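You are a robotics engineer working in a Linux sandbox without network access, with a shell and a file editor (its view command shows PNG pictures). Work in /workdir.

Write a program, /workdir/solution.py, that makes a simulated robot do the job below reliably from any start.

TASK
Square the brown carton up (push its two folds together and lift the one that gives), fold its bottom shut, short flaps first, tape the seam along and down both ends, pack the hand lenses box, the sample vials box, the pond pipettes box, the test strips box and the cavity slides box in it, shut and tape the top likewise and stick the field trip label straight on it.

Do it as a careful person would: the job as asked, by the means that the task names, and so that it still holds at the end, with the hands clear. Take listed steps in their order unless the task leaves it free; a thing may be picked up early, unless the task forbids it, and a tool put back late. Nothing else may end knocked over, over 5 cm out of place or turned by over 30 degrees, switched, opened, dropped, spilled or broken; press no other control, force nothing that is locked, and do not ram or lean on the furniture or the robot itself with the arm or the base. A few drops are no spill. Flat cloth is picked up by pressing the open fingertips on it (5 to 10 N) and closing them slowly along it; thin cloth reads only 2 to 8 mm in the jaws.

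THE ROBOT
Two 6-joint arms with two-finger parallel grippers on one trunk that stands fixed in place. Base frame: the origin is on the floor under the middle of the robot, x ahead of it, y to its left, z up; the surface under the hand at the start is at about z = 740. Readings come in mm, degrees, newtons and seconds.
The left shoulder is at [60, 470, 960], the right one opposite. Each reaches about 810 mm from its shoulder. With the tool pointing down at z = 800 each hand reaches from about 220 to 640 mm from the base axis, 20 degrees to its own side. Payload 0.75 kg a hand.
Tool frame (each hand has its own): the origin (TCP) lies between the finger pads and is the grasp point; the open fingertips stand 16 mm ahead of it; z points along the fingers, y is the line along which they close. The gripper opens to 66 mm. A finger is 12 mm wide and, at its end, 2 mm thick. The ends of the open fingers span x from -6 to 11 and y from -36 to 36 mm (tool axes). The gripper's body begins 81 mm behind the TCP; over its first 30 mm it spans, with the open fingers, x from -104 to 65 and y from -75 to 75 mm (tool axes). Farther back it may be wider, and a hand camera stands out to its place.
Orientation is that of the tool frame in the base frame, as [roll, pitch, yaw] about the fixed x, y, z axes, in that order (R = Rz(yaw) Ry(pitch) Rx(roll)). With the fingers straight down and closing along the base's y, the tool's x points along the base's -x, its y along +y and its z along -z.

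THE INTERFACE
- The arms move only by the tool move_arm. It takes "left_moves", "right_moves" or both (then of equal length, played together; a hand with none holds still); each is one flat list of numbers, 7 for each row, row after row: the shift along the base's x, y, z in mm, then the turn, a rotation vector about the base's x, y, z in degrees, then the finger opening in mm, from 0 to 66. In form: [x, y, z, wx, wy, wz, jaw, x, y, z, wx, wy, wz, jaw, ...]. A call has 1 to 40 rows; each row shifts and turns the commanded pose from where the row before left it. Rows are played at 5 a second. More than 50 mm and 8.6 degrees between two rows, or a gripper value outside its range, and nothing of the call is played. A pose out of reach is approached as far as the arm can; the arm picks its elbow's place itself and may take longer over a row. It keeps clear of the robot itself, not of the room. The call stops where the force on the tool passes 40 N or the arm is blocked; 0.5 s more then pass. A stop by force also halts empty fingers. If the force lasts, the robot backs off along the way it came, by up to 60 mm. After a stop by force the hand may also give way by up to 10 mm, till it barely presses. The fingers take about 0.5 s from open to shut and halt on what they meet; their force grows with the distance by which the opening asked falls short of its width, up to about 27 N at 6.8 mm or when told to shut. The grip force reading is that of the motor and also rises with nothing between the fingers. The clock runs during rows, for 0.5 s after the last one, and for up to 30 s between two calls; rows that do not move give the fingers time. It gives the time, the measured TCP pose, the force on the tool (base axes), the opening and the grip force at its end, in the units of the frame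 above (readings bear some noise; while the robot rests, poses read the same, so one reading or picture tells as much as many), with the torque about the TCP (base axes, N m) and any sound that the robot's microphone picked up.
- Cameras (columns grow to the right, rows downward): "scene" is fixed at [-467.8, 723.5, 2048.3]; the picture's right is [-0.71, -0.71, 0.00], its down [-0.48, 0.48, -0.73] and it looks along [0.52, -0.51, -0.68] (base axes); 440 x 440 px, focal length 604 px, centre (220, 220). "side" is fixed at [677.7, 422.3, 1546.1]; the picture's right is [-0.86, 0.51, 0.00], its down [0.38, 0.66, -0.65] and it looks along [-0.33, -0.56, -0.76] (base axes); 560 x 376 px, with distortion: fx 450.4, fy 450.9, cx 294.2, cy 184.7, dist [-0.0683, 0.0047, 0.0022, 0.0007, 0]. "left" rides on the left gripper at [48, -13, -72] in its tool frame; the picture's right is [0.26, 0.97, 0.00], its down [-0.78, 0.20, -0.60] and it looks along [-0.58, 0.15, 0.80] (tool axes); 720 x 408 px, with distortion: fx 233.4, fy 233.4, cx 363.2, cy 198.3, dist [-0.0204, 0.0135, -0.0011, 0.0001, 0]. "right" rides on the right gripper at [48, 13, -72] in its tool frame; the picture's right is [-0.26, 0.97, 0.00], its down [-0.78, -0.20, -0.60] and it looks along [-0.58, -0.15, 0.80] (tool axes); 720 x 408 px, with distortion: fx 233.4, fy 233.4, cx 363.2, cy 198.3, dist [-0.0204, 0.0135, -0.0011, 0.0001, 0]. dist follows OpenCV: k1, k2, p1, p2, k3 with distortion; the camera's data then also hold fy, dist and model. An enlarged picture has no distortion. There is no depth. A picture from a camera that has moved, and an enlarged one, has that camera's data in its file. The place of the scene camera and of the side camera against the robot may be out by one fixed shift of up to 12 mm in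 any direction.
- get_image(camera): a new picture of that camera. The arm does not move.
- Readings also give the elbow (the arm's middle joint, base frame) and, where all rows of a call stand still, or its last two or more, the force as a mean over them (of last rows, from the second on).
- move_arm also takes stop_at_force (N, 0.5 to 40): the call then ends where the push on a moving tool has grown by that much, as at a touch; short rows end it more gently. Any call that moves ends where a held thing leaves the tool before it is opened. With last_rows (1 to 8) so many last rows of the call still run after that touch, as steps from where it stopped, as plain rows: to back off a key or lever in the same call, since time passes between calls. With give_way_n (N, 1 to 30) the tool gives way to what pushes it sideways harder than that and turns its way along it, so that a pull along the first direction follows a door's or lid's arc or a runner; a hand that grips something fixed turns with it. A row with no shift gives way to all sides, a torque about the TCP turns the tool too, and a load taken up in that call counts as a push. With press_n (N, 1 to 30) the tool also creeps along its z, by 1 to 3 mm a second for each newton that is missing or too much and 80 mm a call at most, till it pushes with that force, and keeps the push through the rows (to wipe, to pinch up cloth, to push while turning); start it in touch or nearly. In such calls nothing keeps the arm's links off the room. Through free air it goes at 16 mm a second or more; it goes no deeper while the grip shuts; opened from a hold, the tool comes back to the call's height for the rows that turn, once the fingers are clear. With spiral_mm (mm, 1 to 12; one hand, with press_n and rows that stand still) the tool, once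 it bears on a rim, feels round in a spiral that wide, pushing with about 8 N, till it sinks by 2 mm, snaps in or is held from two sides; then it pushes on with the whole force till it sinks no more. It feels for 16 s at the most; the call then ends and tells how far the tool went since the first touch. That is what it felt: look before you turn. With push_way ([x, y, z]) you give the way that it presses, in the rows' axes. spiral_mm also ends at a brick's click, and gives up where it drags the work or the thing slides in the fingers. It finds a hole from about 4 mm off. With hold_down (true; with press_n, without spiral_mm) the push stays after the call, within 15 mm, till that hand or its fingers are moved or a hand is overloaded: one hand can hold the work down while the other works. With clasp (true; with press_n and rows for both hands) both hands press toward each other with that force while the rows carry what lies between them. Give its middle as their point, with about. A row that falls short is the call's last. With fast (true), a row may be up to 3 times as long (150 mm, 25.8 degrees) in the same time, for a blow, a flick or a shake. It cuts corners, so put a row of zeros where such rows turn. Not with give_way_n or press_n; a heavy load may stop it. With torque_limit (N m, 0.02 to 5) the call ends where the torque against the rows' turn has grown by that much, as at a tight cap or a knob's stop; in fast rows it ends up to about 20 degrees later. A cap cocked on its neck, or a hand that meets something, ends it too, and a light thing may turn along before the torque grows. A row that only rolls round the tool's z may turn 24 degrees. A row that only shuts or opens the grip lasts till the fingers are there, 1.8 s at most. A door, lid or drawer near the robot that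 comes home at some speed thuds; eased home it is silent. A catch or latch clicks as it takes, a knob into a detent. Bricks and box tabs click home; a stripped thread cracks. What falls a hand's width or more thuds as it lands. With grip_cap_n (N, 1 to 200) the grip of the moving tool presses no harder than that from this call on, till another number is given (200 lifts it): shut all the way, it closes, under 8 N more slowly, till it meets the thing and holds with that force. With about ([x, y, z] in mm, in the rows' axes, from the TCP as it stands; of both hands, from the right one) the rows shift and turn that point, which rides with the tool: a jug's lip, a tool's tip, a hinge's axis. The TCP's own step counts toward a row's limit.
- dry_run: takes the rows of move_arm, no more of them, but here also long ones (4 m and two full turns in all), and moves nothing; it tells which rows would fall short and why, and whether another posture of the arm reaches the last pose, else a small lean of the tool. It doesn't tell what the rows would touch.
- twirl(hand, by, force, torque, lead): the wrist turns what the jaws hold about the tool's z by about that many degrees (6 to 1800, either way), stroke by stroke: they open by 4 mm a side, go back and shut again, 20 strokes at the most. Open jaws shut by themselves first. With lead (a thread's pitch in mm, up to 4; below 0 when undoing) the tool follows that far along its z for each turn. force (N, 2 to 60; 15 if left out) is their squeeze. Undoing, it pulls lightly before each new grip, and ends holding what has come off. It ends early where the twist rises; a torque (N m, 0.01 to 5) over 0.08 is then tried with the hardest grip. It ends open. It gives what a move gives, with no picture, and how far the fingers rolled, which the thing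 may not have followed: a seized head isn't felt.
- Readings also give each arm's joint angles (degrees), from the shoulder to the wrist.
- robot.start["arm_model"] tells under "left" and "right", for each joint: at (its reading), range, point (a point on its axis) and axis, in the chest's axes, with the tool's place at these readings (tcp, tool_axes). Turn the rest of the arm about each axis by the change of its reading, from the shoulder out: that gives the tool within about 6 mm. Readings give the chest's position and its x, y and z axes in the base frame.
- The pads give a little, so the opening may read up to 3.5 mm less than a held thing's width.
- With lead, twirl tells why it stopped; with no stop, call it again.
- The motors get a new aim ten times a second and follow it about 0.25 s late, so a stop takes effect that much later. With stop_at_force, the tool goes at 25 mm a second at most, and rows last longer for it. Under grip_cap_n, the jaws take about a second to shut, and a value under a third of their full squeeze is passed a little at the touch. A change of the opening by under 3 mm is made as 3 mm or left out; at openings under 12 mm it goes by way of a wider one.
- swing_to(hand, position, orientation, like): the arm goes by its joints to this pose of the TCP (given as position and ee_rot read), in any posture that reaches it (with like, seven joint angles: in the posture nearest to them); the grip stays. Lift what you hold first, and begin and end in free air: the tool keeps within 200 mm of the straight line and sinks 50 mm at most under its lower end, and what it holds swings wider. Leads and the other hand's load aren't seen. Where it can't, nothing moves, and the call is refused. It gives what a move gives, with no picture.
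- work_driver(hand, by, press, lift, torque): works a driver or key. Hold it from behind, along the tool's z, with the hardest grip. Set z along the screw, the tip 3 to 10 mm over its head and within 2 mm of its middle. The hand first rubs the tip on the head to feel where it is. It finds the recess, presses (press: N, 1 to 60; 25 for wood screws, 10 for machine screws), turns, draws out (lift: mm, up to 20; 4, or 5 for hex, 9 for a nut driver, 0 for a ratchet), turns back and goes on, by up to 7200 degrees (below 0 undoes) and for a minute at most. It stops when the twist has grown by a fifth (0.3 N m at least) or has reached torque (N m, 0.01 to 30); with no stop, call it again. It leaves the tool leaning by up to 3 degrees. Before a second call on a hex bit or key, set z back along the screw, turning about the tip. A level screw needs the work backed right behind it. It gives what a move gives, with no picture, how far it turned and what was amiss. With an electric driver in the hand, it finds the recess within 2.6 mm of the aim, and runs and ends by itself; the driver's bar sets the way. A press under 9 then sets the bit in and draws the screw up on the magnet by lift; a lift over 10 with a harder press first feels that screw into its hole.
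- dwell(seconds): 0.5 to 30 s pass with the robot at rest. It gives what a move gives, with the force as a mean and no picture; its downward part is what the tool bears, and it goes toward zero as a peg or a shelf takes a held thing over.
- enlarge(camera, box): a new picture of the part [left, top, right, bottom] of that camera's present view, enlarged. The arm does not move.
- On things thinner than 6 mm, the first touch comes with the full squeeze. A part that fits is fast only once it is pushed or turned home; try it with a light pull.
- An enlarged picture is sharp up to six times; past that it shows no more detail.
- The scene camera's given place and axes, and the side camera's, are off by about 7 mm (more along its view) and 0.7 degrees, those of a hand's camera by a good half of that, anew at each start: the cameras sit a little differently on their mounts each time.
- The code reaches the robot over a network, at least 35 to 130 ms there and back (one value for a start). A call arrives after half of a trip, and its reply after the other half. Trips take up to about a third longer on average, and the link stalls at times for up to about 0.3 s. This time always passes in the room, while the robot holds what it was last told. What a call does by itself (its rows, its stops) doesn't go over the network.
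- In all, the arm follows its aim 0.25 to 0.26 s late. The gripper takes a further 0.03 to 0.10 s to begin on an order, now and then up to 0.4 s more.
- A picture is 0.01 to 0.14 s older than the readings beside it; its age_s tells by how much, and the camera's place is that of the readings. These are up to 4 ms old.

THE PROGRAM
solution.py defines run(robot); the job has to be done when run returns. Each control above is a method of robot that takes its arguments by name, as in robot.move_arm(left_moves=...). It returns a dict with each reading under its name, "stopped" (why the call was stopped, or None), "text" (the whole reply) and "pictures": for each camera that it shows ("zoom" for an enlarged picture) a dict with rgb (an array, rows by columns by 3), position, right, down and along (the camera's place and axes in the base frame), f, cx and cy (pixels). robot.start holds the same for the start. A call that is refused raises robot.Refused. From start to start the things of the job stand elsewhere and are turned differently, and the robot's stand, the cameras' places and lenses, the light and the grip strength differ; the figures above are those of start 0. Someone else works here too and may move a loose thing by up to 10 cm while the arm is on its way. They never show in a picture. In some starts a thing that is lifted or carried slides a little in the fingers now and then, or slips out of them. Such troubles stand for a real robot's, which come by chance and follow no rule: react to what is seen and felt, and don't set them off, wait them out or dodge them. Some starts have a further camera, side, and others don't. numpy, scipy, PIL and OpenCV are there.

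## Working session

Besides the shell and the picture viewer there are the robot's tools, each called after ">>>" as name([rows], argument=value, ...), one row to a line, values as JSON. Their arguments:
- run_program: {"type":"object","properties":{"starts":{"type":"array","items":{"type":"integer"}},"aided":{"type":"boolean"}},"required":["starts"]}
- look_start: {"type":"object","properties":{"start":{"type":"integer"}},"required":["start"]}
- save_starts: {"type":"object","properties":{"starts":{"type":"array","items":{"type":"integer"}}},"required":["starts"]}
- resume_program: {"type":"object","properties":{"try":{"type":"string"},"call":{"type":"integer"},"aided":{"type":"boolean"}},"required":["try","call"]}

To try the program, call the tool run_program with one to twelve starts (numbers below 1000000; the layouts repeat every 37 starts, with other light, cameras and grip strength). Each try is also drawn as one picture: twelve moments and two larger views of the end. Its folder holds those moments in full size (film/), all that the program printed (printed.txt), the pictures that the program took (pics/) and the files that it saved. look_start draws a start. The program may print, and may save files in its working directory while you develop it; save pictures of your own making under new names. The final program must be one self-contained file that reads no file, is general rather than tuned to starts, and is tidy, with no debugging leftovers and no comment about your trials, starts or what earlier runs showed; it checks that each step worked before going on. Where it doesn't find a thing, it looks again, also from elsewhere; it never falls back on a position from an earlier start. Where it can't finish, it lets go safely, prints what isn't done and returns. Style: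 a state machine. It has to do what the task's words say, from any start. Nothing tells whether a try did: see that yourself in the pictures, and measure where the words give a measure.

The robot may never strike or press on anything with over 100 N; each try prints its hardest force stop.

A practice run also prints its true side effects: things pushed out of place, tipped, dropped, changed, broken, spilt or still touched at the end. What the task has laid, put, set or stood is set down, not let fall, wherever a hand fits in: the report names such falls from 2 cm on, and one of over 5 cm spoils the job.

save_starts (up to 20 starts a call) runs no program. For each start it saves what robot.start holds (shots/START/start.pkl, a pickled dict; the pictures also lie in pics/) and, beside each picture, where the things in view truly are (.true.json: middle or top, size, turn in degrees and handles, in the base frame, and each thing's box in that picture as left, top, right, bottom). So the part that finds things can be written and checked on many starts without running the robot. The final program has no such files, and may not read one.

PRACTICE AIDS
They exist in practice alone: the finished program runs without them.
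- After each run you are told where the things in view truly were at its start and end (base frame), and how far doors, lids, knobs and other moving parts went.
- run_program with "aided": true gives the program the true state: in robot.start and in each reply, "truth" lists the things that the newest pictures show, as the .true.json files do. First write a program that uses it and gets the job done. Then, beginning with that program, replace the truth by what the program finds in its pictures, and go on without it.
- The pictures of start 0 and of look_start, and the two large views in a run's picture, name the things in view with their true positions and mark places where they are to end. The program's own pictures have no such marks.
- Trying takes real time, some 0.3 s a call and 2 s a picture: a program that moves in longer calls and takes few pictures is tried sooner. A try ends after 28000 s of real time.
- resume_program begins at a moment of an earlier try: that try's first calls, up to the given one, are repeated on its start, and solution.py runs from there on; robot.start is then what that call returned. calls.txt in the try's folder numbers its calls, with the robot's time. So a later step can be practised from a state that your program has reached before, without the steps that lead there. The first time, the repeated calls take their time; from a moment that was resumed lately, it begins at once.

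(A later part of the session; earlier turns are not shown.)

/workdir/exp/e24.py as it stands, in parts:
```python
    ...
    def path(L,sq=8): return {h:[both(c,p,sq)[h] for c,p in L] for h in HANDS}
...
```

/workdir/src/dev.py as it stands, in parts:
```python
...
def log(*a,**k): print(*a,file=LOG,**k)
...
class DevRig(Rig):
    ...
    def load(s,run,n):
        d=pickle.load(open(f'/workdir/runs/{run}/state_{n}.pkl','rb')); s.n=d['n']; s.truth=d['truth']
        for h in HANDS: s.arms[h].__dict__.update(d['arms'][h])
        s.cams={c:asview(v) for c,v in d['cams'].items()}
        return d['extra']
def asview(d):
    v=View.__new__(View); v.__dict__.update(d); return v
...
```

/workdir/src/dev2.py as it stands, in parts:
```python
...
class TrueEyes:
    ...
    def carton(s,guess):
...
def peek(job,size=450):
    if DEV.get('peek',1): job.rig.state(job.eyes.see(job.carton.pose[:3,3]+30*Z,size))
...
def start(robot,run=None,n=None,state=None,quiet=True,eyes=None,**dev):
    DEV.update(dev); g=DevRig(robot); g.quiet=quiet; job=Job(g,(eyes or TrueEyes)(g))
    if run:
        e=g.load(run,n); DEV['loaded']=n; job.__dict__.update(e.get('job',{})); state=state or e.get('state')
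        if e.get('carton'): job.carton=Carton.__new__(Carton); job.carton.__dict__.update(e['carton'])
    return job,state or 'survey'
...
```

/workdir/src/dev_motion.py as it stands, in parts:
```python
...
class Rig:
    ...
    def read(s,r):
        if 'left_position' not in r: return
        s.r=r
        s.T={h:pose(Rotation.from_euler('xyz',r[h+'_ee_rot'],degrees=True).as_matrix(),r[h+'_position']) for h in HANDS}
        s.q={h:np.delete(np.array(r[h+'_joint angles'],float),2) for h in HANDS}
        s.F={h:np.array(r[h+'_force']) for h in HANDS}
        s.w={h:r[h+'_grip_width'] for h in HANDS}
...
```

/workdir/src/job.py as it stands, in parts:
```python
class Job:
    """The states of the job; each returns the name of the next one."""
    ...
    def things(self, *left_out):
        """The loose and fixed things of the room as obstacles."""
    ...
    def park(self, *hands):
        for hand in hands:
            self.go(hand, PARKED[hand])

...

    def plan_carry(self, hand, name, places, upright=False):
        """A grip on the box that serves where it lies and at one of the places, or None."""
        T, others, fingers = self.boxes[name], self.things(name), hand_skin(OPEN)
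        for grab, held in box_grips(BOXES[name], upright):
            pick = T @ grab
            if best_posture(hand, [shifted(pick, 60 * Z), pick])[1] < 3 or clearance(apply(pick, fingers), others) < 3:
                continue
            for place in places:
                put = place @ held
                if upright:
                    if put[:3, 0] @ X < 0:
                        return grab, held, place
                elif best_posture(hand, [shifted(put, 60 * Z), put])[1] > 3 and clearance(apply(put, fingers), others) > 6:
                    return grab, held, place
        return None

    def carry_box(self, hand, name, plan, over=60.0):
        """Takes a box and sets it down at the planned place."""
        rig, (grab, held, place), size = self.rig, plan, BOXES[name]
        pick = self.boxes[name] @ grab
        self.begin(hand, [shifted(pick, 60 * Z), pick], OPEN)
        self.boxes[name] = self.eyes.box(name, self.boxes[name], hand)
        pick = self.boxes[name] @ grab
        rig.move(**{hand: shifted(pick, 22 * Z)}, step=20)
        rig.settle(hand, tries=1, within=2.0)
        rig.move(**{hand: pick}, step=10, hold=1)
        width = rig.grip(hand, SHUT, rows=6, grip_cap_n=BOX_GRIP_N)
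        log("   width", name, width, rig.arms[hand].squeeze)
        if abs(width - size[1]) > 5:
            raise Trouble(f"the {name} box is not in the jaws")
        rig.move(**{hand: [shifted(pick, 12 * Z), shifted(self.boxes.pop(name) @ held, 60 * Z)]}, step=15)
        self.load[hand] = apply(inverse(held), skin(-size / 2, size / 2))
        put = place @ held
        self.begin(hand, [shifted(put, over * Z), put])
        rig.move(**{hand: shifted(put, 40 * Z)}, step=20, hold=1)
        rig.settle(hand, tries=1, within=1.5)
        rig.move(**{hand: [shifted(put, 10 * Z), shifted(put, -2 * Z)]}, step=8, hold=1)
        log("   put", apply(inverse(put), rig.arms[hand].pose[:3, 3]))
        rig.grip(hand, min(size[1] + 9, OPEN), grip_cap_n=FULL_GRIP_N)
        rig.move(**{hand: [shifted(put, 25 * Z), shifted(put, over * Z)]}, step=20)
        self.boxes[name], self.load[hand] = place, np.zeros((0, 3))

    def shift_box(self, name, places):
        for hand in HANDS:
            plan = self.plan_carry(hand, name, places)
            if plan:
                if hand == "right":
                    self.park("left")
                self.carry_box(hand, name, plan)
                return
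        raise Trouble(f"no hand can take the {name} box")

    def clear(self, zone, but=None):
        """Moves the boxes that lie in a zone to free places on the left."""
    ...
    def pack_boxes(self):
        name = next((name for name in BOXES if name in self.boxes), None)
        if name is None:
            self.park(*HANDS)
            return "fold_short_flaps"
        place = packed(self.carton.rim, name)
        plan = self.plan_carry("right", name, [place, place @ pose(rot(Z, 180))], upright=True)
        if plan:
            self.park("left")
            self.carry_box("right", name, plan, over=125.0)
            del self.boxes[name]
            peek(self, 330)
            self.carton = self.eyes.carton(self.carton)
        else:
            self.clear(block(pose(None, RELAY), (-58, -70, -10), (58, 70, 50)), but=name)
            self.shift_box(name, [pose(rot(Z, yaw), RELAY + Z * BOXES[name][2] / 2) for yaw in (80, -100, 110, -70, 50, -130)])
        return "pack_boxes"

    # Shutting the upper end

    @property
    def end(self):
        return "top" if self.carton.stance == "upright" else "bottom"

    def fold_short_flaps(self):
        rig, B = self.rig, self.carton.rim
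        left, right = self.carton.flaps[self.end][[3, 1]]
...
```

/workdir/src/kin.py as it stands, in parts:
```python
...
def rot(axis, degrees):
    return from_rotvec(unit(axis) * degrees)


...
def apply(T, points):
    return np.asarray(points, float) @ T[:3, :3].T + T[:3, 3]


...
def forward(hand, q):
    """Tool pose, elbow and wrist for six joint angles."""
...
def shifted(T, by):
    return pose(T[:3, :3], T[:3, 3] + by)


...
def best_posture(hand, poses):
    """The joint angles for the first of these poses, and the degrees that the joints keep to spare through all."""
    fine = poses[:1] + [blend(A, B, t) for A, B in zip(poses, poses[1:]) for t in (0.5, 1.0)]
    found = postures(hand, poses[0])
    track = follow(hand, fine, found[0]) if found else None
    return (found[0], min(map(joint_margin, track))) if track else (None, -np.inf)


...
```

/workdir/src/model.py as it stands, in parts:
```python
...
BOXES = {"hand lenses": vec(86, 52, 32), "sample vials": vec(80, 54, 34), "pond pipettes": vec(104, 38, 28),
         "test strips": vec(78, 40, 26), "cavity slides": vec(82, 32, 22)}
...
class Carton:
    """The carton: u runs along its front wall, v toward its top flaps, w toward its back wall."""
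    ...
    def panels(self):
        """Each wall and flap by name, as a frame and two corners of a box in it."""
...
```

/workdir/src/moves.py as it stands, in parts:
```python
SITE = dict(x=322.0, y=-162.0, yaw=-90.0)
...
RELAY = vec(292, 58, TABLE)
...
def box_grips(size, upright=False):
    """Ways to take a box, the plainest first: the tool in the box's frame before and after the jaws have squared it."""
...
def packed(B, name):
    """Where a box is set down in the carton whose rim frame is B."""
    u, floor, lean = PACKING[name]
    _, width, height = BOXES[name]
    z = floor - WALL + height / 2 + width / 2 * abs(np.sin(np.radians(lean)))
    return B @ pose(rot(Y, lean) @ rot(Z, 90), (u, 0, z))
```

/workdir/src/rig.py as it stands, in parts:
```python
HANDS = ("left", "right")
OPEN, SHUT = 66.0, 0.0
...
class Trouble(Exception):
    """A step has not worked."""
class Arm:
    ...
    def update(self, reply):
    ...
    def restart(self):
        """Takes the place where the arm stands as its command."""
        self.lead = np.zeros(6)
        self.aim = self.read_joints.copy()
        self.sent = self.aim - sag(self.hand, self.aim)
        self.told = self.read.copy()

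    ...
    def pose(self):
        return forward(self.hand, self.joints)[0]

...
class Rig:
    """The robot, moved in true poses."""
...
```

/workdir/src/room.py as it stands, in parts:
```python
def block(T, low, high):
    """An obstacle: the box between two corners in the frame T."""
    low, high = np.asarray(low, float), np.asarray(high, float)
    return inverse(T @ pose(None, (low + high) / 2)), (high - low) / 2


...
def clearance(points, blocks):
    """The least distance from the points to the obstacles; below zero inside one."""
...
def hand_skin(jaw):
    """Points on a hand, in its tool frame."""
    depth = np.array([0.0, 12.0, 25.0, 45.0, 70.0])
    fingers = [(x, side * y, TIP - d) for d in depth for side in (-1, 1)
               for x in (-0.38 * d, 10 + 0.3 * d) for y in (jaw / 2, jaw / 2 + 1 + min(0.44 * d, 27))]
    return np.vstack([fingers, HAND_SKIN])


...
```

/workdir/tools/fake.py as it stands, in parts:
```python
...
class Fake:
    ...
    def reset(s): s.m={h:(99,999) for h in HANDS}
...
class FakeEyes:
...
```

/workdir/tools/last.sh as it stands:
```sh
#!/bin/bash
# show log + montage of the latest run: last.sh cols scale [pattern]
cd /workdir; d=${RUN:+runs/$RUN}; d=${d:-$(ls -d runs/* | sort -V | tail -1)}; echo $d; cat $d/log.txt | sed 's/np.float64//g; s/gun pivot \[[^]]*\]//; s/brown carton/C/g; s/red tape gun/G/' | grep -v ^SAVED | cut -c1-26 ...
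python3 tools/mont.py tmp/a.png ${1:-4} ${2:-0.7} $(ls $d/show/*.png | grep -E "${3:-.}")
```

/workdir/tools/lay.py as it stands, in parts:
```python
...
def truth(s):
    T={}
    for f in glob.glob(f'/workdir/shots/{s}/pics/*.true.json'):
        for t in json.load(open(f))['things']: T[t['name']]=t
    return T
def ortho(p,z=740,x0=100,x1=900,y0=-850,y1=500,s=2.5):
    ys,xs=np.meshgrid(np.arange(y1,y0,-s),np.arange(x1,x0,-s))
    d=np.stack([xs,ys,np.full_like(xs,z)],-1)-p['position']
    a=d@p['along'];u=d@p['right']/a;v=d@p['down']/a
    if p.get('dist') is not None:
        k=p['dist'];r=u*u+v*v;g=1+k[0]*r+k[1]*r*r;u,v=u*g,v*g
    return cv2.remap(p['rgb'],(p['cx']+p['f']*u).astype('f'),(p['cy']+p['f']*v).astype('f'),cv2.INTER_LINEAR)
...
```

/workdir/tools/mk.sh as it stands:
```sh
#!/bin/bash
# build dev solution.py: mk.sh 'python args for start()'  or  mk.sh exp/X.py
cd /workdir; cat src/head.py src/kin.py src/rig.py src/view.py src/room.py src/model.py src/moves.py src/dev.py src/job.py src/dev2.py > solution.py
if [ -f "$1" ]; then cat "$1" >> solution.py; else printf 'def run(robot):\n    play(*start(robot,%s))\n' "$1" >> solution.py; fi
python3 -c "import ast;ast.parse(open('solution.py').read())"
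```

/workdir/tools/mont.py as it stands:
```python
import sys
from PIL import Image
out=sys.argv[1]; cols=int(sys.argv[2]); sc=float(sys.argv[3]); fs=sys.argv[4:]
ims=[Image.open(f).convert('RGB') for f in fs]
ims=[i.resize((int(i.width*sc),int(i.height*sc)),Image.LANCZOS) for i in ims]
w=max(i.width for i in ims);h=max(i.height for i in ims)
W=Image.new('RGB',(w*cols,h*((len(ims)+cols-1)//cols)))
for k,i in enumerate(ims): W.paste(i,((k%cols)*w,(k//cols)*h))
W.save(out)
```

View /workdir/start0/pics/000_scene.png

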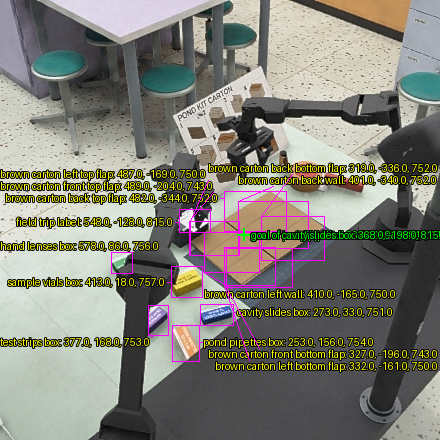

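```bash
cd /workdir && python3 - <<'E'
import re
p='src/rig.py'; s=open(p).read()
s=s.replace("self.told = self.read.copy()","self.told = forward(self.hand, self.sent)[0]"); open(p,'w').write(s)
p='src/dev.py'; s=open(p).read()
s=s.replace("        for h in HANDS: s.arms[h].__dict__.update(d['arms'][h])\n","        for h in HANDS:\n            s.arms[h].__dict__.update(d['arms'][h])\n            if 'told' not in d['arms'][h]: s.arms[h].told=forward(h,s.arms[h].sent)[0]\n"); open(p,'w').write(s)
p='src/job.py'; s=open(p).read()
a=s.index("    def plan_carry("); b=s.index("    def carry_box(")
s=s[:a]+'''    def plan_carry(self, hand, name, T, places, packing=False):
        """A grip that serves on the box at T and at one of the places, or None."""
        others = self.things(name, "carton") + [block(*panel) for panel in self.carton.panels().values()]
        fingers = hand_skin(OPEN)

        def free(tool, room):
            return best_posture(hand, [shifted(tool, 60 * Z), tool])[1] > 3 and clearance(apply(tool, fingers), others) > room

        for grab, held in box_grips(BOXES[name], packing):
            if free(T @ grab, 3):
                for place in places:
                    if (place @ held)[0, 0] < 0 if packing else free(place @ held, 6):
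                        return grab, held, place
        return None

'''+s[b:]
s=s.replace("plan = self.plan_carry(hand, name, places)","plan = self.plan_carry(hand, name, self.boxes[name], places)")
a=s.index("        place = packed(self.carton.rim, name)"); b=s.index("    # Shutting the upper end")
s=s[:a]+'''        places = [packed(self.carton.rim, name) @ pose(rot(Z, turn)) for turn in (0, 180)]
        if not self.plan_carry("right", name, self.boxes[name], places, packing=True):
            self.clear(block(pose(None, RELAY), (-58, -70, -10), (58, 70, 50)), but=name)
            spots = [pose(rot(Z, yaw), RELAY + (x, y, BOXES[name][2] / 2))
                     for x, y in ((0, 0), (0, 12), (-20, 20), (20, 0)) for yaw in (80, 110, 50)]
            spots = [T for T in spots if self.plan_carry("right", name, T, places, packing=True)]
            log("spots", len(spots))
            self.shift_box(name, [T @ pose(rot(Z, turn)) for T in spots for turn in (0, 180)])
        plan = self.plan_carry("right", name, self.boxes[name], places, packing=True)
        if not plan:
            raise Trouble(f"the right hand cannot take the {name} box")
        self.park("left")
        self.carry_box("right", name, plan, over=125.0)
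        del self.boxes[name]
        peek(self, 330)
        self.carton = self.eyes.carton(self.carton)
        return "pack_boxes"

'''+s[b:]
open(p,'w').write(s)
E
tools/mk.sh "'074_start8',220,stop='fold_short_flaps'"
```

```text
(no output)
```

>>> resume_program(try="074_start8", call=220, aided=true)

```text
start 8: the program ran to its end; ended at 625 s after 157 calls; force stops 0; side effects: none; picture: runs/077_start8/film.png
truly, at the start (base frame, mm): brown carton middle [390.0, -133.0, 743.0], turned -90.0 degrees; hand lenses box middle [283.0, 62.0, 756.0], turned -134.0 degrees; brown carton inside top [350.0, -133.0, 815.0], turned -90.0 degrees; sample vials box middle [438.0, 75.0, 757.0], turned 179.0 degrees; pond pipettes box middle [421.0, 240.0, 754.0], turned -88.0 degrees; test strips box middle [286.0, 250.0, 753.0], turned -109.0 degrees; cavity slides box middle [590.0, 115.0, 751.0], turned 120.0 degrees; field trip label middle [598.0, -108.0, 815.0], turned -90.0 degrees; brown carton back wall middle [390.0, -273.0, 752.0], turned to 178.0 degrees (shut 90.0, open 0.0); brown carton back top flap middle [471.0, -273.0, 752.0], turned to 0.0 degrees (shut 90.0, open 0.0); brown carton front top flap middle [471.0, -133.0, 743.0], turned to 0.0 degrees (shut 90.0, open 0.0); brown carton left wall middle [390.0, -98.0, 750.0], turned to 2.0 degrees (shut 90.0, open 0.0); brown carton back bottom flap middle [309.0, -273.0, 752.0], turned to 0.0 degrees (shut 90.0, open 0.0); brown carton left top flap middle [467.0, -98.0, 750.0], turned to 0.0 degrees (shut 90.0, open 0.0); brown carton front bottom flap middle [309.0, -133.0, 743.0], turned to 0.0 degrees (shut 90.0, open 0.0); brown carton left bottom flap middle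 [313.0, -98.0, 750.0], turned to 0.0 degrees (shut 90.0, open 0.0)
truly, at the end (base frame, mm): brown carton middle [408.0, -136.0, 789.0], turned -79.0 degrees; hand lenses box middle [321.0, -78.0, 765.0], turned 14.0 degrees; brown carton inside top [338.0, -150.0, 749.0], turned -79.0 degrees; sample vials box middle [333.0, -131.0, 764.0], turned -166.0 degrees; pond pipettes box middle [344.0, -199.0, 763.0], turned -172.0 degrees; test strips box middle [319.0, -96.0, 796.0], turned 178.0 degrees; cavity slides box middle [336.0, -156.0, 790.0], turned 11.0 degrees; field trip label middle [598.0, -108.0, 815.0], turned -90.0 degrees; brown carton right top flap middle [363.0, -279.0, 859.0], turned to -36.9 degrees (shut 90.0, open 0.0); red tape gun middle [445.0, -518.0, 769.0], turned 9.0 degrees; brown carton right wall middle [358.0, -258.0, 789.0], turned to 87.4 degrees (shut 90.0, open 0.0); brown carton back top flap middle [247.0, -173.0, 863.0], turned to -37.3 degrees (shut 90.0, open 0.0); brown carton right bottom flap middle [350.0, -223.0, 747.0], turned to 89.7 degrees (shut 90.0, open 0.0); brown carton back wall middle [268.0, -169.0, 789.0], turned to 92.6 degrees (shut 90.0, open 0.0); brown carton front top flap middle [435.0, -131.0, 857.0], turned to -51.1 degrees (shut 90.0, open 0.0)
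truly, parts that move: brown carton back wall turns from 90 (shut) to 0 (open) degrees: 178 at the start, 92.6 to 178 on the way, 92.6 at the end; brown carton back top flap turns from 90 (shut) to 0 (open) degrees: 0 at the start, -37.6 to 0 on the way, -37.3 at the end; brown carton front top flap turns from 90 (shut) to 0 (open) degrees: 0 at the start, -51.5 to 0 on the way, -51.1 at the end; brown carton left wall turns from 90 (shut) to 0 (open) degrees: 2 at the start, 2 to 87.4 on the way, 87.4 at the end; brown carton back bottom flap turns from 90 (shut) to 0 (open) degrees: 0 at the start, 0 to 90.2 on the way, 90.1 at the end; brown carton left top flap turns from 90 (shut) to 0 (open) degrees: 0 at the start, -109 to 0 on the way, -53.1 at the end; brown carton front bottom flap turns from 90 (shut) to 0 (open) degrees: 0 at the start, 0 to 90.2 on the way, 90.1 at the end; brown carton left bottom flap turns from 90 (shut) to 0 (open) degrees: 0 at the start, 0 to 89.9 on the way, 89.7 at the end
```

```bash
cd /workdir && tools/last.sh 5 0.4
```

```text
runs/077_start8
== pack_boxes 220
spots 12
   box hand lenses [540.0, 270.0, 756.0] -23.0 0 was [540. 270. 756.]
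   width hand lenses 51.2 9.6
   put [-3.6  1.5  2.9]
   box hand lenses [292.0, 63.0, 756.0] 80.0 0 was [292.  58. 756.]
   width hand lenses 51.2 9.8
   put [-0.9  1.2  0.3]
   TRUTH {'C': ([385.0, -148.0, 789.0], -91.0, 90)} Bb=90 Bt=-38 Bw=93 Fb=90 Ft=-51 Lb=90 Lt=-30 Lw=87
   TRUTH {'C': ([385.0, -148.0, 789.0], -91.0, 90)} Bb=90 Bt=-38 Bw=93 Fb=90 Ft=-51 Lb=90 Lt=-30 Lw=87
   CARTON upright [ 313.  -149.5  -91.4] open 87.4 res [1.  0.8 1.2] dz 0.5
== pack_boxes 251
spots 12
   box sample vials [438.0, 75.0, 757.0] 179.0 0 was [438.  75. 757.]
   width sample vials 52.9 9.7
   put [-4.   1.4  3.9]
   box sample vials [292.0, 67.0, 757.0] -101.0 0 was [292.  58. 757.]
   width sample vials 52.9 9.9
   put [ -5.1   4.5 -14.7]
   TRUTH {'C': ([389.0, -153.0, 789.0], -91.0, 90)} Bt=-38 Bw=93 Fb=90 Ft=-51 Lt=-26 Lw=87 Rt=-37 Rw=87
   TRUTH {'C': ([389.0, -153.0, 789.0], -91.0, 90)} Bt=-38 Bw=93 Fb=90 Ft=-51 Lt=-26 Lw=87 Rt=-37 Rw=87
   CARTON upright [ 317.1 -154.2  -91.6] open 87.4 res [1.1 0.7 1.7] dz 0.8
== pack_boxes 282
spots 12
   box pond pipettes [421.0, 240.0, 754.0] -88.0 0 was [421. 240. 754.]
   width pond pipettes 37.0 10.0
   put [-3.7  2.4  3.7]
297 t490 r p[293.5  64.  829.7] e[ 0.6  1.1 -0.8] F[ -8. -16.   0.] w66.1  heard=thud
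   box pond pipettes [290.0, 60.0, 754.0] -100.0 0 was [292.  58. 754.]
   width pond pipettes 37.0 9.9
   put [-0.9  0.9  2.7]
   TRUTH {'C': ([391.0, -153.0, 789.0], -91.0, 90)} Bb=90 Bt=-37 Bw=93 Fb=90 Ft=-51 Rb=90 Rt=-37 Rw=87
   TRUTH {'C': ([391.0, -153.0, 789.0], -91.0, 90)} Bb=90 Bt=-37 Bw=93 Fb=90 Ft=-51 Rb=90 Rt=-37 Rw=87
   CARTON upright [ 319.  -154.4  -91.5] open 87.4 res [1.  0.4 1.2] dz 0.6
== pack_boxes 313
spots 12
   box test strips [286.0, 250.0, 753.0] -109.0 0 was [286. 250. 753.]
   width test strips 38.9 9.9
   put [-2.2  0.3  3.5]
   box test strips [292.0, 56.0, 753.0] -100.0 0 was [292.  58. 753.]
   width test strips 38.9 9.9
   put [-1.6  1.4  0.3]
   TRUTH {'C': ([408.0, -136.0, 789.0], -79.0, 90)} Bb=90 Bt=-37 Bw=93 Fb=90 Ft=-51 Lb=90 Lt=-53 Lw=87
   TRUTH {'C': ([408.0, -136.0, 789.0], -79.0, 90)} Bb=90 Bt=-37 Bw=93 Fb=90 Ft=-51 Lb=90 Lt=-53 Lw=87
   CARTON upright [ 338.  -152.8  -79.2] open 87.4 res [0.7 1.2 1.2] dz 0.5
== pack_boxes 344
spots 10
   box cavity slides [590.0, 115.0, 751.0] 120.0 0 was [590. 115. 751.]
   width cavity slides 31.4 10.0
   put [4.6 0.9 1.5]
   box cavity slides [292.0, 75.0, 751.0] 110.0 0 was [292.  70. 751.]
   width cavity slides 31.4 10.2
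   put [-0.5 -0.   4.2]
   TRUTH {'C': ([408.0, -136.0, 789.0], -79.0, 90)} Bt=-37 Bw=93 Fb=90 Ft=-51 Lt=-53 Lw=87 Rt=-37 Rw=87
   TRUTH {'C': ([408.0, -136.0, 789.0], -79.0, 90)} Bt=-37 Bw=93 Fb=90 Ft=-51 Lt=-53 Lw=87 Rt=-37 Rw=87
   CARTON upright [ 337.9 -152.8  -79.2] open 87.4 res [0.6 0.7 1.2] dz 0.7
== pack_boxes 375
== fold_short_flaps 377
```

View /workdir/tmp/a.png

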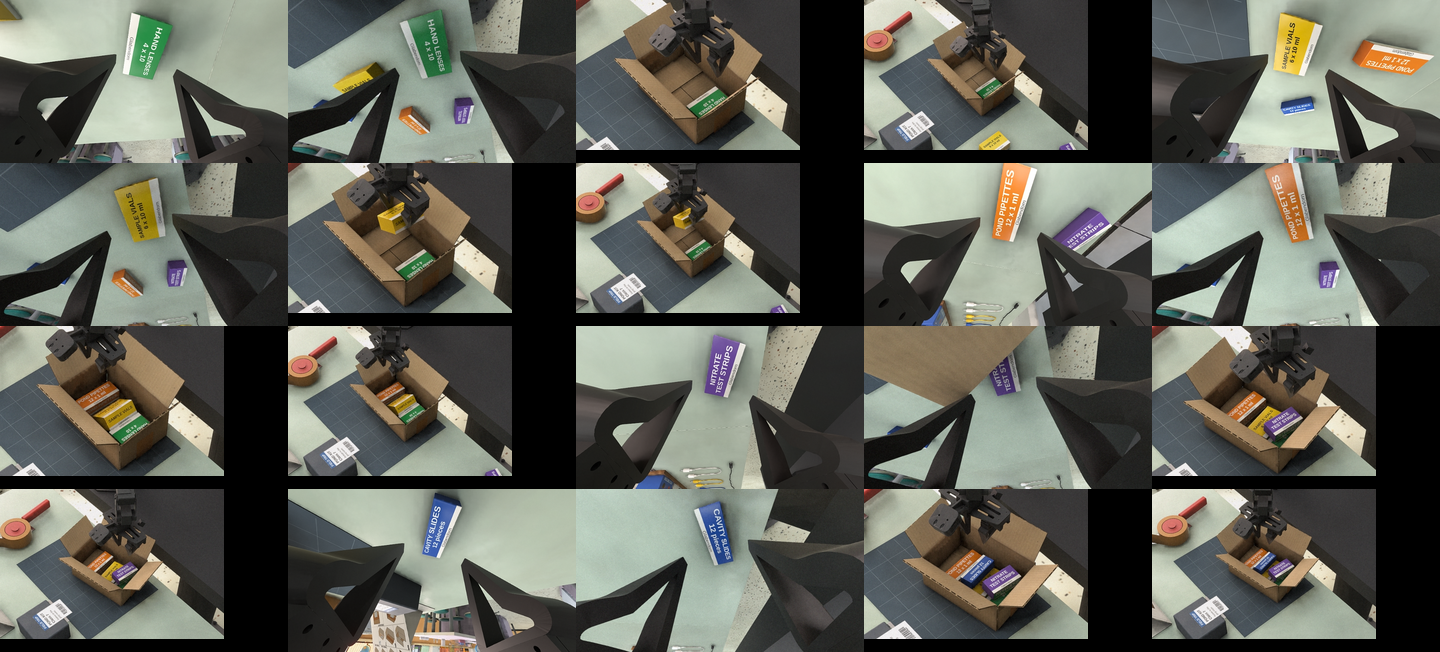

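```bash
cd /workdir && sed -n '275,345p' runs/077_start8/calls.txt | cut -c1-200; ls runs/077_start8/show | tr '\n' ' '
```

```text
275 456.0 s move_arm
276 458.0 s move_arm
277 459.2 s move_arm
278 461.2 s move_arm
279 461.2 s enlarge
280 461.3 s enlarge
281 461.4 s enlarge
282 461.5 s enlarge
283 465.6 s move_arm
284 465.8 s get_image
285 466.8 s move_arm
286 467.6 s move_arm
287 469.0 s move_arm
288 472.8 s move_arm
289 474.3 s move_arm
290 476.3 s move_arm
291 477.3 s move_arm
292 478.1 s move_arm
293 480.1 s move_arm
294 481.5 s move_arm
295 482.9 s move_arm
296 486.7 s move_arm
297 490.1 s move_arm
298 490.1 s get_image
299 491.1 s move_arm
300 491.9 s move_arm
301 493.3 s move_arm
302 497.1 s move_arm
303 498.7 s move_arm
304 503.0 s move_arm
305 504.8 s move_arm
306 505.6 s move_arm
307 507.5 s move_arm
308 509.7 s move_arm
309 511.7 s move_arm
310 511.8 s enlarge
311 511.9 s enlarge
312 512.0 s enlarge
313 512.0 s enlarge
314 515.5 s move_arm
315 515.6 s get_image
316 516.6 s move_arm
317 517.4 s move_arm
318 518.8 s move_arm
319 522.9 s move_arm
320 524.5 s move_arm
321 526.2 s move_arm
322 527.2 s move_arm
323 528.0 s move_arm
324 530.0 s move_arm
325 531.8 s move_arm
326 533.1 s move_arm
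327 537.0 s move_arm
328 540.4 s move_arm
329 540.5 s get_image
330 541.5 s move_arm
331 542.2 s move_arm
332 543.6 s move_arm
333 547.2 s move_arm
334 548.8 s move_arm
335 553.2 s move_arm
336 555.0 s move_arm
337 555.8 s move_arm
338 558.3 s move_arm
339 560.5 s move_arm
340 562.5 s move_arm
341 562.5 s enlarge
342 562.6 s enlarge
343 562.7 s enlarge
344 562.8 s enlarge
345 566.7 s move_arm
0222_left.png 0236_right.png 0249_side.png 0251_side.png 0253_left.png 0267_right.png 0280_side.png 0282_side.png 0284_left.png 0298_right.png 0311_side.png 0313_side.png 0315_left.png 0329_right.png 0342_side.png 0344_side.png 0346_left.png 0360_right.png 0373_side.png 0375_side.png 
```

```bash
cd /workdir && python3 tools/mont.py tmp/a.png 2 1.3 runs/077_start8/show/{0249,0280,0311,0373}_side.png
```

```text
(no output)
```

View /workdir/tmp/a.png

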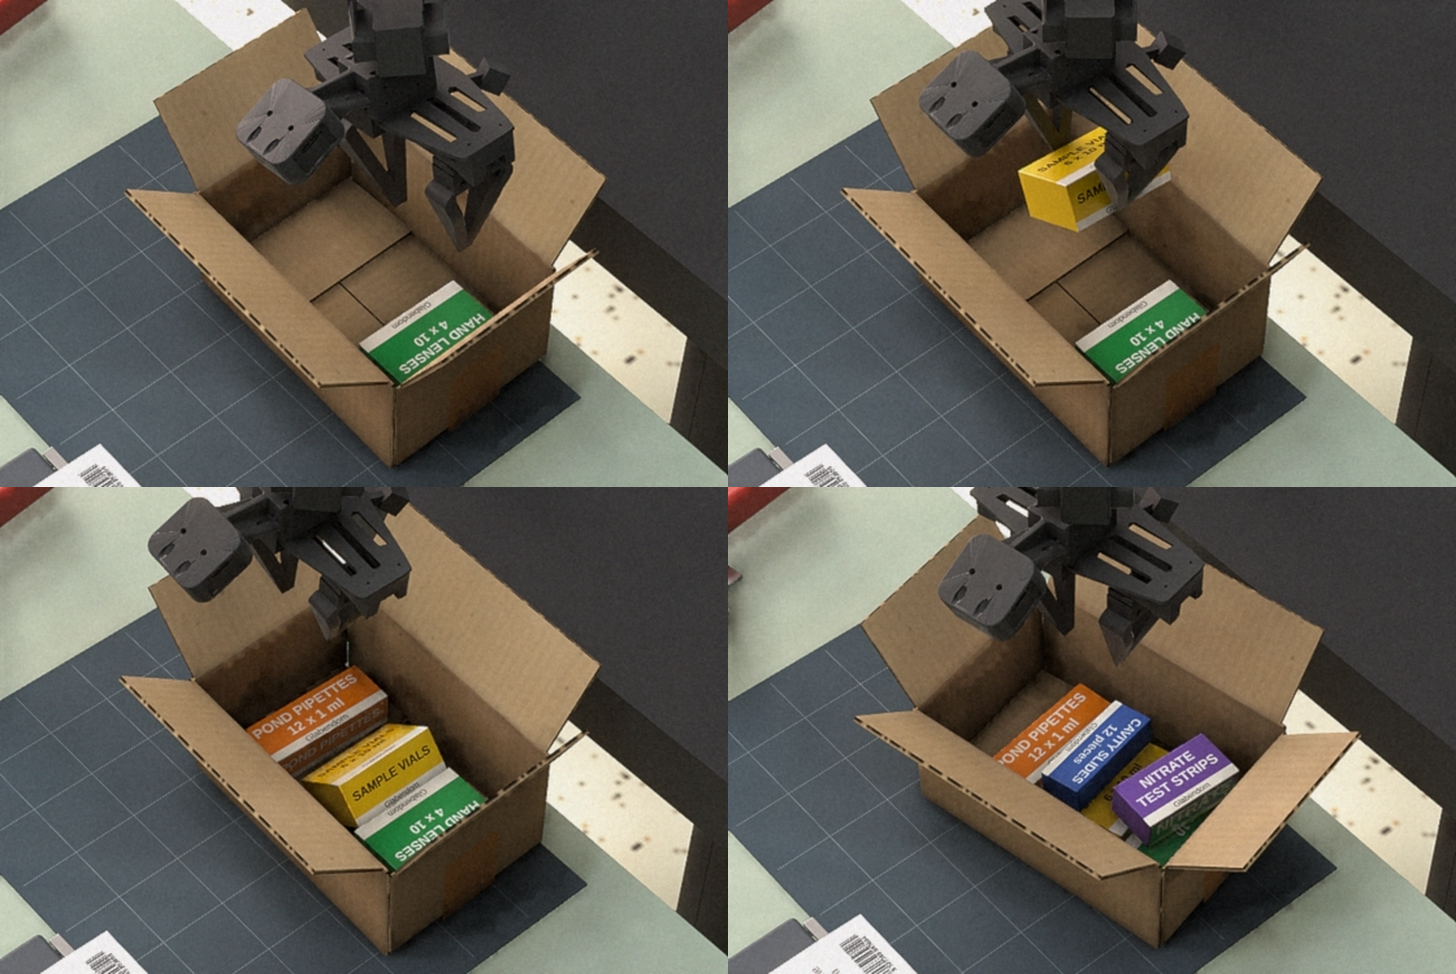

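```bash
cd /workdir && python3 tools/lay.py 0 2 8 16 22 24 28 33
```

```text
(no output)
```

View /workdir/tmp/a.png

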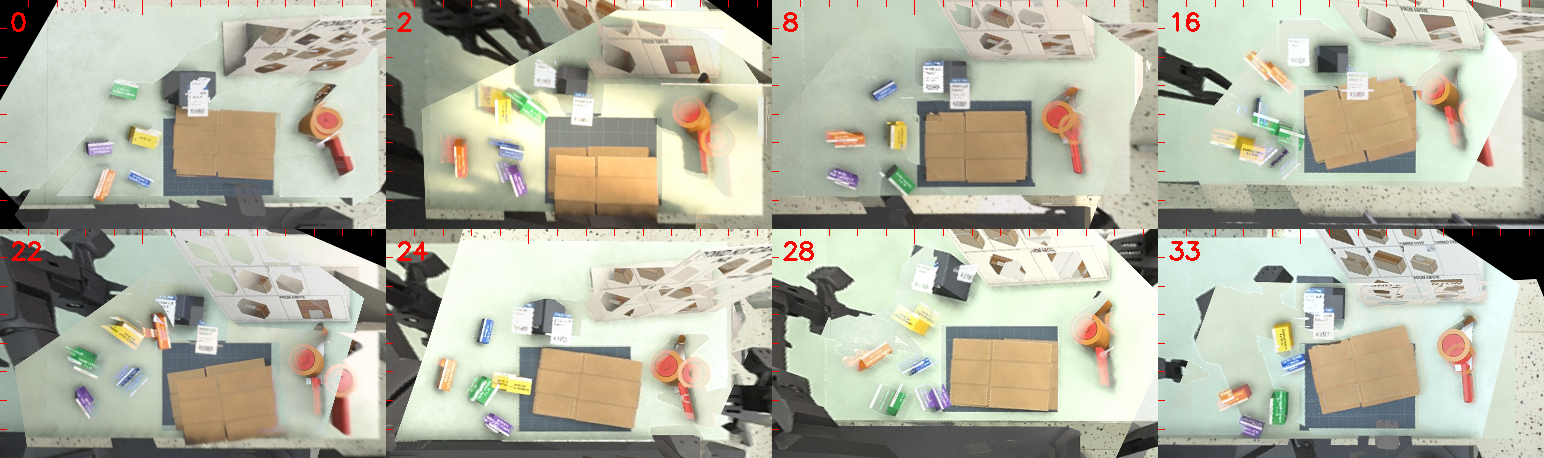

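```bash
cd /workdir && cat > tmp/edge.py <<'E'
import sys; sys.path.insert(0,'tools')
from lay import *
print(sorted(truth(0)))
out=[]
for s in range(37):
    st=pickle.load(open(f'/workdir/shots/{s}/start.pkl','rb'))
    T=truth(s); c=T['brown carton']; g=T.get('red tape gun',{}); l=T['field trip label']
    a=ortho(st['pictures']['scene'],s=2,x0=100,x1=400,y0=-600,y1=400).astype(float)
    green=(a[...,1]-a[...,0]>3)&(a.mean(2)>120)
    prof=green.mean(1); e=400-2*np.max(np.flatnonzero(prof>.04))
    print(s,'edge',e,'carton',c['centre'][:2],c['yaw'],'label',l['centre'][:2],l['yaw'],'gun',g.get('centre',[0,0])[:2],g.get('yaw'),'side' in st['pictures'])
E
python3 tmp/edge.py
```

```text
['brown carton', 'brown carton back bottom flap', 'brown carton back top flap', 'brown carton back wall', 'brown carton front bottom flap', 'brown carton front top flap', 'brown carton inside', 'brown carton left bottom flap', 'brown carton left top flap', 'brown carton left wall', 'cavity slides box', 'field trip label', 'hand lenses box', 'pond pipettes box', 'sample vials box', 'test strips box']
0 edge 210 carton [408.0, -200.0] -93.0 label [548.0, -128.0] -90.0 gun [0, 0] None True
1 edge 230 carton [360.0, -58.0] -65.0 label [651.0, 80.0] -100.0 gun [0, 0] None True
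2 edge 208 carton [264.0, -189.0] -91.0 label [581.0, -153.0] -95.0 gun [435.0, -603.0] 5.0 True
3 edge 206 carton [352.0, -262.0] -100.0 label [635.0, -134.0] -106.0 gun [0, 0] None True
4 edge 174 carton [386.0, -146.0] -72.0 label [596.0, -66.0] -79.0 gun [0, 0] None True
5 edge 198 carton [284.0, -173.0] -95.0 label [511.0, -57.0] -87.0 gun [0, 0] None True
6 edge 168 carton [358.0, -195.0] -96.0 label [598.0, -88.0] -112.0 gun [0, 0] None True
7 edge 188 carton [408.0, -100.0] -104.0 label [632.0, 59.0] -104.0 gun [0, 0] None True
8 edge 214 carton [390.0, -133.0] -90.0 label [598.0, -108.0] -90.0 gun [0, 0] None True
9 edge 178 carton [371.0, -153.0] -73.0 label [548.0, -73.0] -93.0 gun [0, 0] None True
10 edge 252 carton [386.0, -222.0] -90.0 label [594.0, -43.0] -94.0 gun [0, 0] None True
11 edge 224 carton [405.0, -237.0] -108.0 label [679.0, -133.0] -61.0 gun [0, 0] None True
12 edge 262 carton [397.0, -173.0] -74.0 label [650.0, -77.0] -91.0 gun [0, 0] None True
13 edge 318 carton [389.0, -190.0] -106.0 label [600.0, -123.0] -90.0 gun [0, 0] None True
14 edge 210 carton [336.0, -183.0] -87.0 label [647.0, -103.0] -77.0 gun [0, 0] None TrueTraceback (most recent call last):
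  File "/workdir/tmp/edge.py", line 7, in <module>
    T=truth(s); c=T['brown carton']; g=T.get('red tape gun',{}); l=T['field trip label']
                  ~^^^^^^^^^^^^^^^^
KeyError: 'brown carton'
```

```bash
cd /workdir && cat > tmp/edge.py <<'E'
import sys; sys.path.insert(0,'tools')
from lay import *
ims=[]
for s in range(37):
    st=pickle.load(open(f'/workdir/shots/{s}/start.pkl','rb'))
    T=truth(s); c=T.get('brown carton',{}); l=T.get('field trip label',{})
    a=np.max([ortho(st['pictures'][k],s=5,x0=100,x1=750,y0=-750,y1=450) for k in ('scene','side') if k in st['pictures']],0).copy()
    for x in (200,250,300): cv2.line(a,(0,int((750-x)/5)),(14,int((750-x)/5)),(255,0,0)); cv2.line(a,(226,int((750-x)/5)),(240,int((750-x)/5)),(255,0,0))
    cv2.putText(a,str(s),(2,16),0,.55,(255,0,0),2); ims.append(a)
    if s>14: print(s,c.get('centre'),c.get('yaw'),l.get('centre'),l.get('yaw'),'side' in st['pictures'],end=' | ')
while len(ims)%6: ims.append(ims[0]*0)
cv2.imwrite('/workdir/tmp/a.png',np.vstack([np.hstack(ims[i:i+6]) for i in range(0,len(ims),6)])[...,::-1])
E
python3 tmp/edge.py
```

```text
15 None None [609.0, -108.0, 815.0] -86.0 True | 16 [469.0, -143.0, 743.0] -76.0 [663.0, -109.0, 815.0] -89.0 True | 17 [336.0, -130.0, 743.0] -96.0 [562.0, -37.0, 815.0] -99.0 True | 18 [394.0, -146.0, 743.0] -53.0 [653.0, -79.0, 815.0] -111.0 True | 19 [332.0, -103.0, 743.0] -108.0 [548.0, -58.0, 815.0] -90.0 True | 20 [331.0, -160.0, 743.0] -66.0 [603.0, -97.0, 815.0] -59.0 True | 21 [363.0, -167.0, 743.0] -118.0 [611.0, -61.0, 815.0] -94.0 True | 22 [283.0, -213.0, 743.0] -81.0 [571.0, -150.0, 815.0] -95.0 True | 23 [355.0, -166.0, 743.0] -62.0 [591.0, 15.0, 815.0] -88.0 True | 24 [365.0, -126.0, 743.0] -98.0 [555.0, -47.0, 815.0] -96.0 True | 25 [462.0, -268.0, 743.0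] -106.0 [685.0, -141.0, 815.0] -119.0 True | 26 [383.0, -91.0, 743.0] -94.0 [593.0, -46.0, 815.0] -93.0 True | 27 [409.0, -204.0, 743.0] -85.0 [615.0, -77.0, 815.0] -103.0 True | 28 [382.0, -246.0, 743.0] -94.0 [664.0, -135.0, 815.0] -104.0 True | 29 [332.0, -196.0, 743.0] -52.0 [630.0, -75.0, 815.0] -76.0 True | 30 [357.0, -175.0, 743.0] -87.0 [625.0, -70.0, 815.0] -111.0 True | 31 [430.0, -120.0, 743.0] -86.0 [609.0, -54.0, 815.0] -87.0 True | 32 [376.0, -95.0, 743.0] -59.0 [566.0, -59.0, 815.0] -87.0 True | 33 [395.0, -158.0, 743.0] -77.0 [602.0, -99.0, 815.0] -92.0 True | 34 [362.0, -84.0, 743.0] -85.0 [563.0, -42.0, 815.0] -81.0 True | 35 [371.0, -199.0, 743.0] -82.0 [595.0, -118.0, 815.0] -74.0 True | 36 [337.0, -189.0, 743.0] -75.0 [564.0, -102.0, 815.0] -73.0 True | 
```

View /workdir/tmp/a.png

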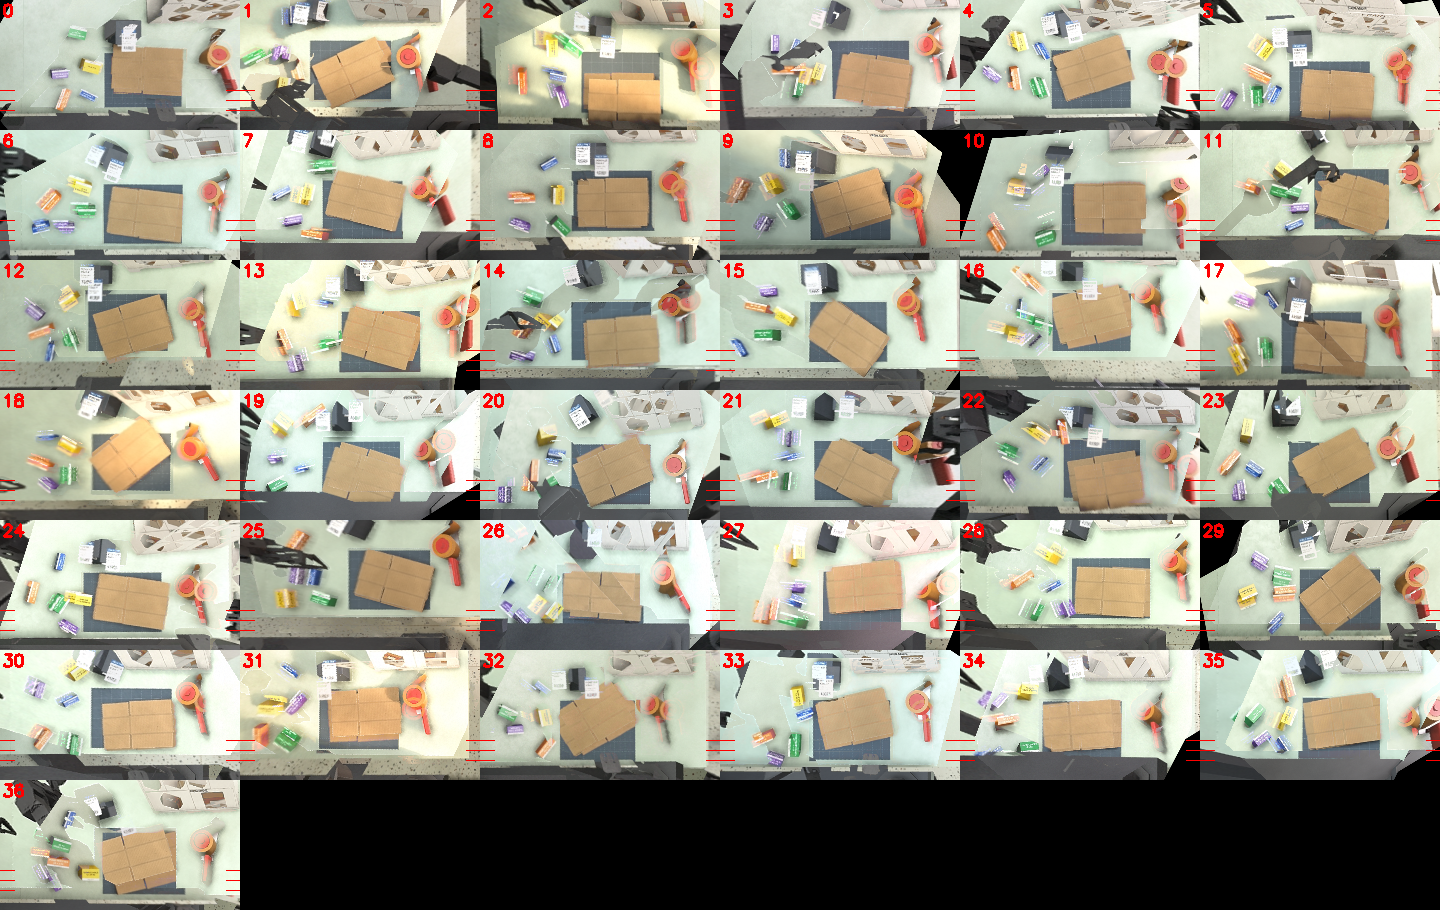

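```bash
cd /workdir && cat > tmp/sites.py <<'E'
import sys
exec(open('/workdir/tools/fake.py').read().split("if __name__")[0])
log=lambda *a,**k:None
def find_way(hand,start,end,*a): return [end]
exec(open('/workdir/src/kin.py').read().split("GIVE = ")[1].split("\n")[0].join(["GIVE=",""]))
def trial(x,y,yaw,stance,states):
    global ROB,JOB,START
    START=8; ROB=Fake(); JOB=Job(Rig(ROB),FakeEyes()); SITE.update(x=x,y=y,yaw=yaw)
    JOB.carton=Carton(stance,x,y,yaw,top=(-50,-36,-38,-30) if stance=='upright' and states[0]!='splay_flaps' else (0,0,0,0)); JOB.gun=pose(rot(Z,10),(439,-550,769)); out=[]
    for st in states:
        ROB.reset()
        try: getattr(JOB,st)(); out.append('%3.0f/%3.0f'%(ROB.m['left'][0],ROB.m['right'][0]))
        except Trouble as t: out.append('  '+str(t)[4:5].upper()+'!   ')
    return ' '.join(out)
for x in (322,340,358):
  for y in (-120,-140,-160,-180):
    print(x,y,trial(x,y,-90,'bottom up',['brace_carton','fold_short_flaps','fold_long_flaps','fetch_gun','tape_seam','turn_upright','splay_flaps']),'|',trial(x,y,-90,'upright',['fold_short_flaps','fold_long_flaps','fetch_gun','tape_seam']))
E
time python3 tmp/sites.py
```

```text
322 -120  99/  4  25/ 34  18/ 28  99/ 27   R!     12/ -4  20/ 11 |  20/ 36   0/ 29  99/ 27  14/ 16
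322 -140  99/ 17  25/ 34  18/ 30  99/ 27  12/-10  14/ -0  21/ 11 |  20/ 38   6/ 30  99/ 27  10/ 26
322 -160  99/ 26  24/ 35  13/ 31  99/ 27  11/ 10  13/ -0  23/ 12 |  20/ 40   6/ 30  99/ 27   5/ 27
322 -180  99/ 29  24/ 35   4/ 32  99/ 27   5/ 17  12/  0  19/ 12 |  21/ 43  -1/ 29  99/ 27  -2/ 25
340 -120   R!     27/ 32  18/ 26  99/ 27   R!     15/  3  23/ 14 |  22/ 34   1/ 27  99/ 27  10/ 10
340 -140  99/ 11  27/ 33  17/ 28  99/ 27   R!     16/  3  24/ 14 |  22/ 36   7/ 28  99/ 27   9/ 22
340 -160  99/ 21  26/ 34  12/ 29  99/ 27   9/  3  12/  3  25/ 14 |  22/ 38   5/ 27  99/ 27   4/ 27
340 -180  99/ 29  26/ 34   0/ 31  99/ 27   4/ 16  11/  3  16/ 14 |  22/ 40   L!     99/ 27   L!   
358 -120   R!     29/ 31  18/ 24  99/ 27   R!     17/  6  26/ 17 |  24/ 32   3/ 25  99/ 27   7/  3
358 -140  99/  2  29/ 32  17/ 26  99/ 27   R!     19/ -2  26/ 17 |  24/ 34   8/ 25  99/ 27   8/ 17
358 -160  99/ 15  28/ 32  11/ 27  99/ 27   8/-10  10/  6  24/ 17 |  24/ 36   4/ 25  99/ 27   3/ 26
358 -180  99/ 24  28/ 33   L!     99/ 27   2/ 10   9/  6  12/ 17 |  23/ 38   L!     99/ 27   L!   
real	0m21.428s
user	0m21.096s
sys	0m0.121s
```

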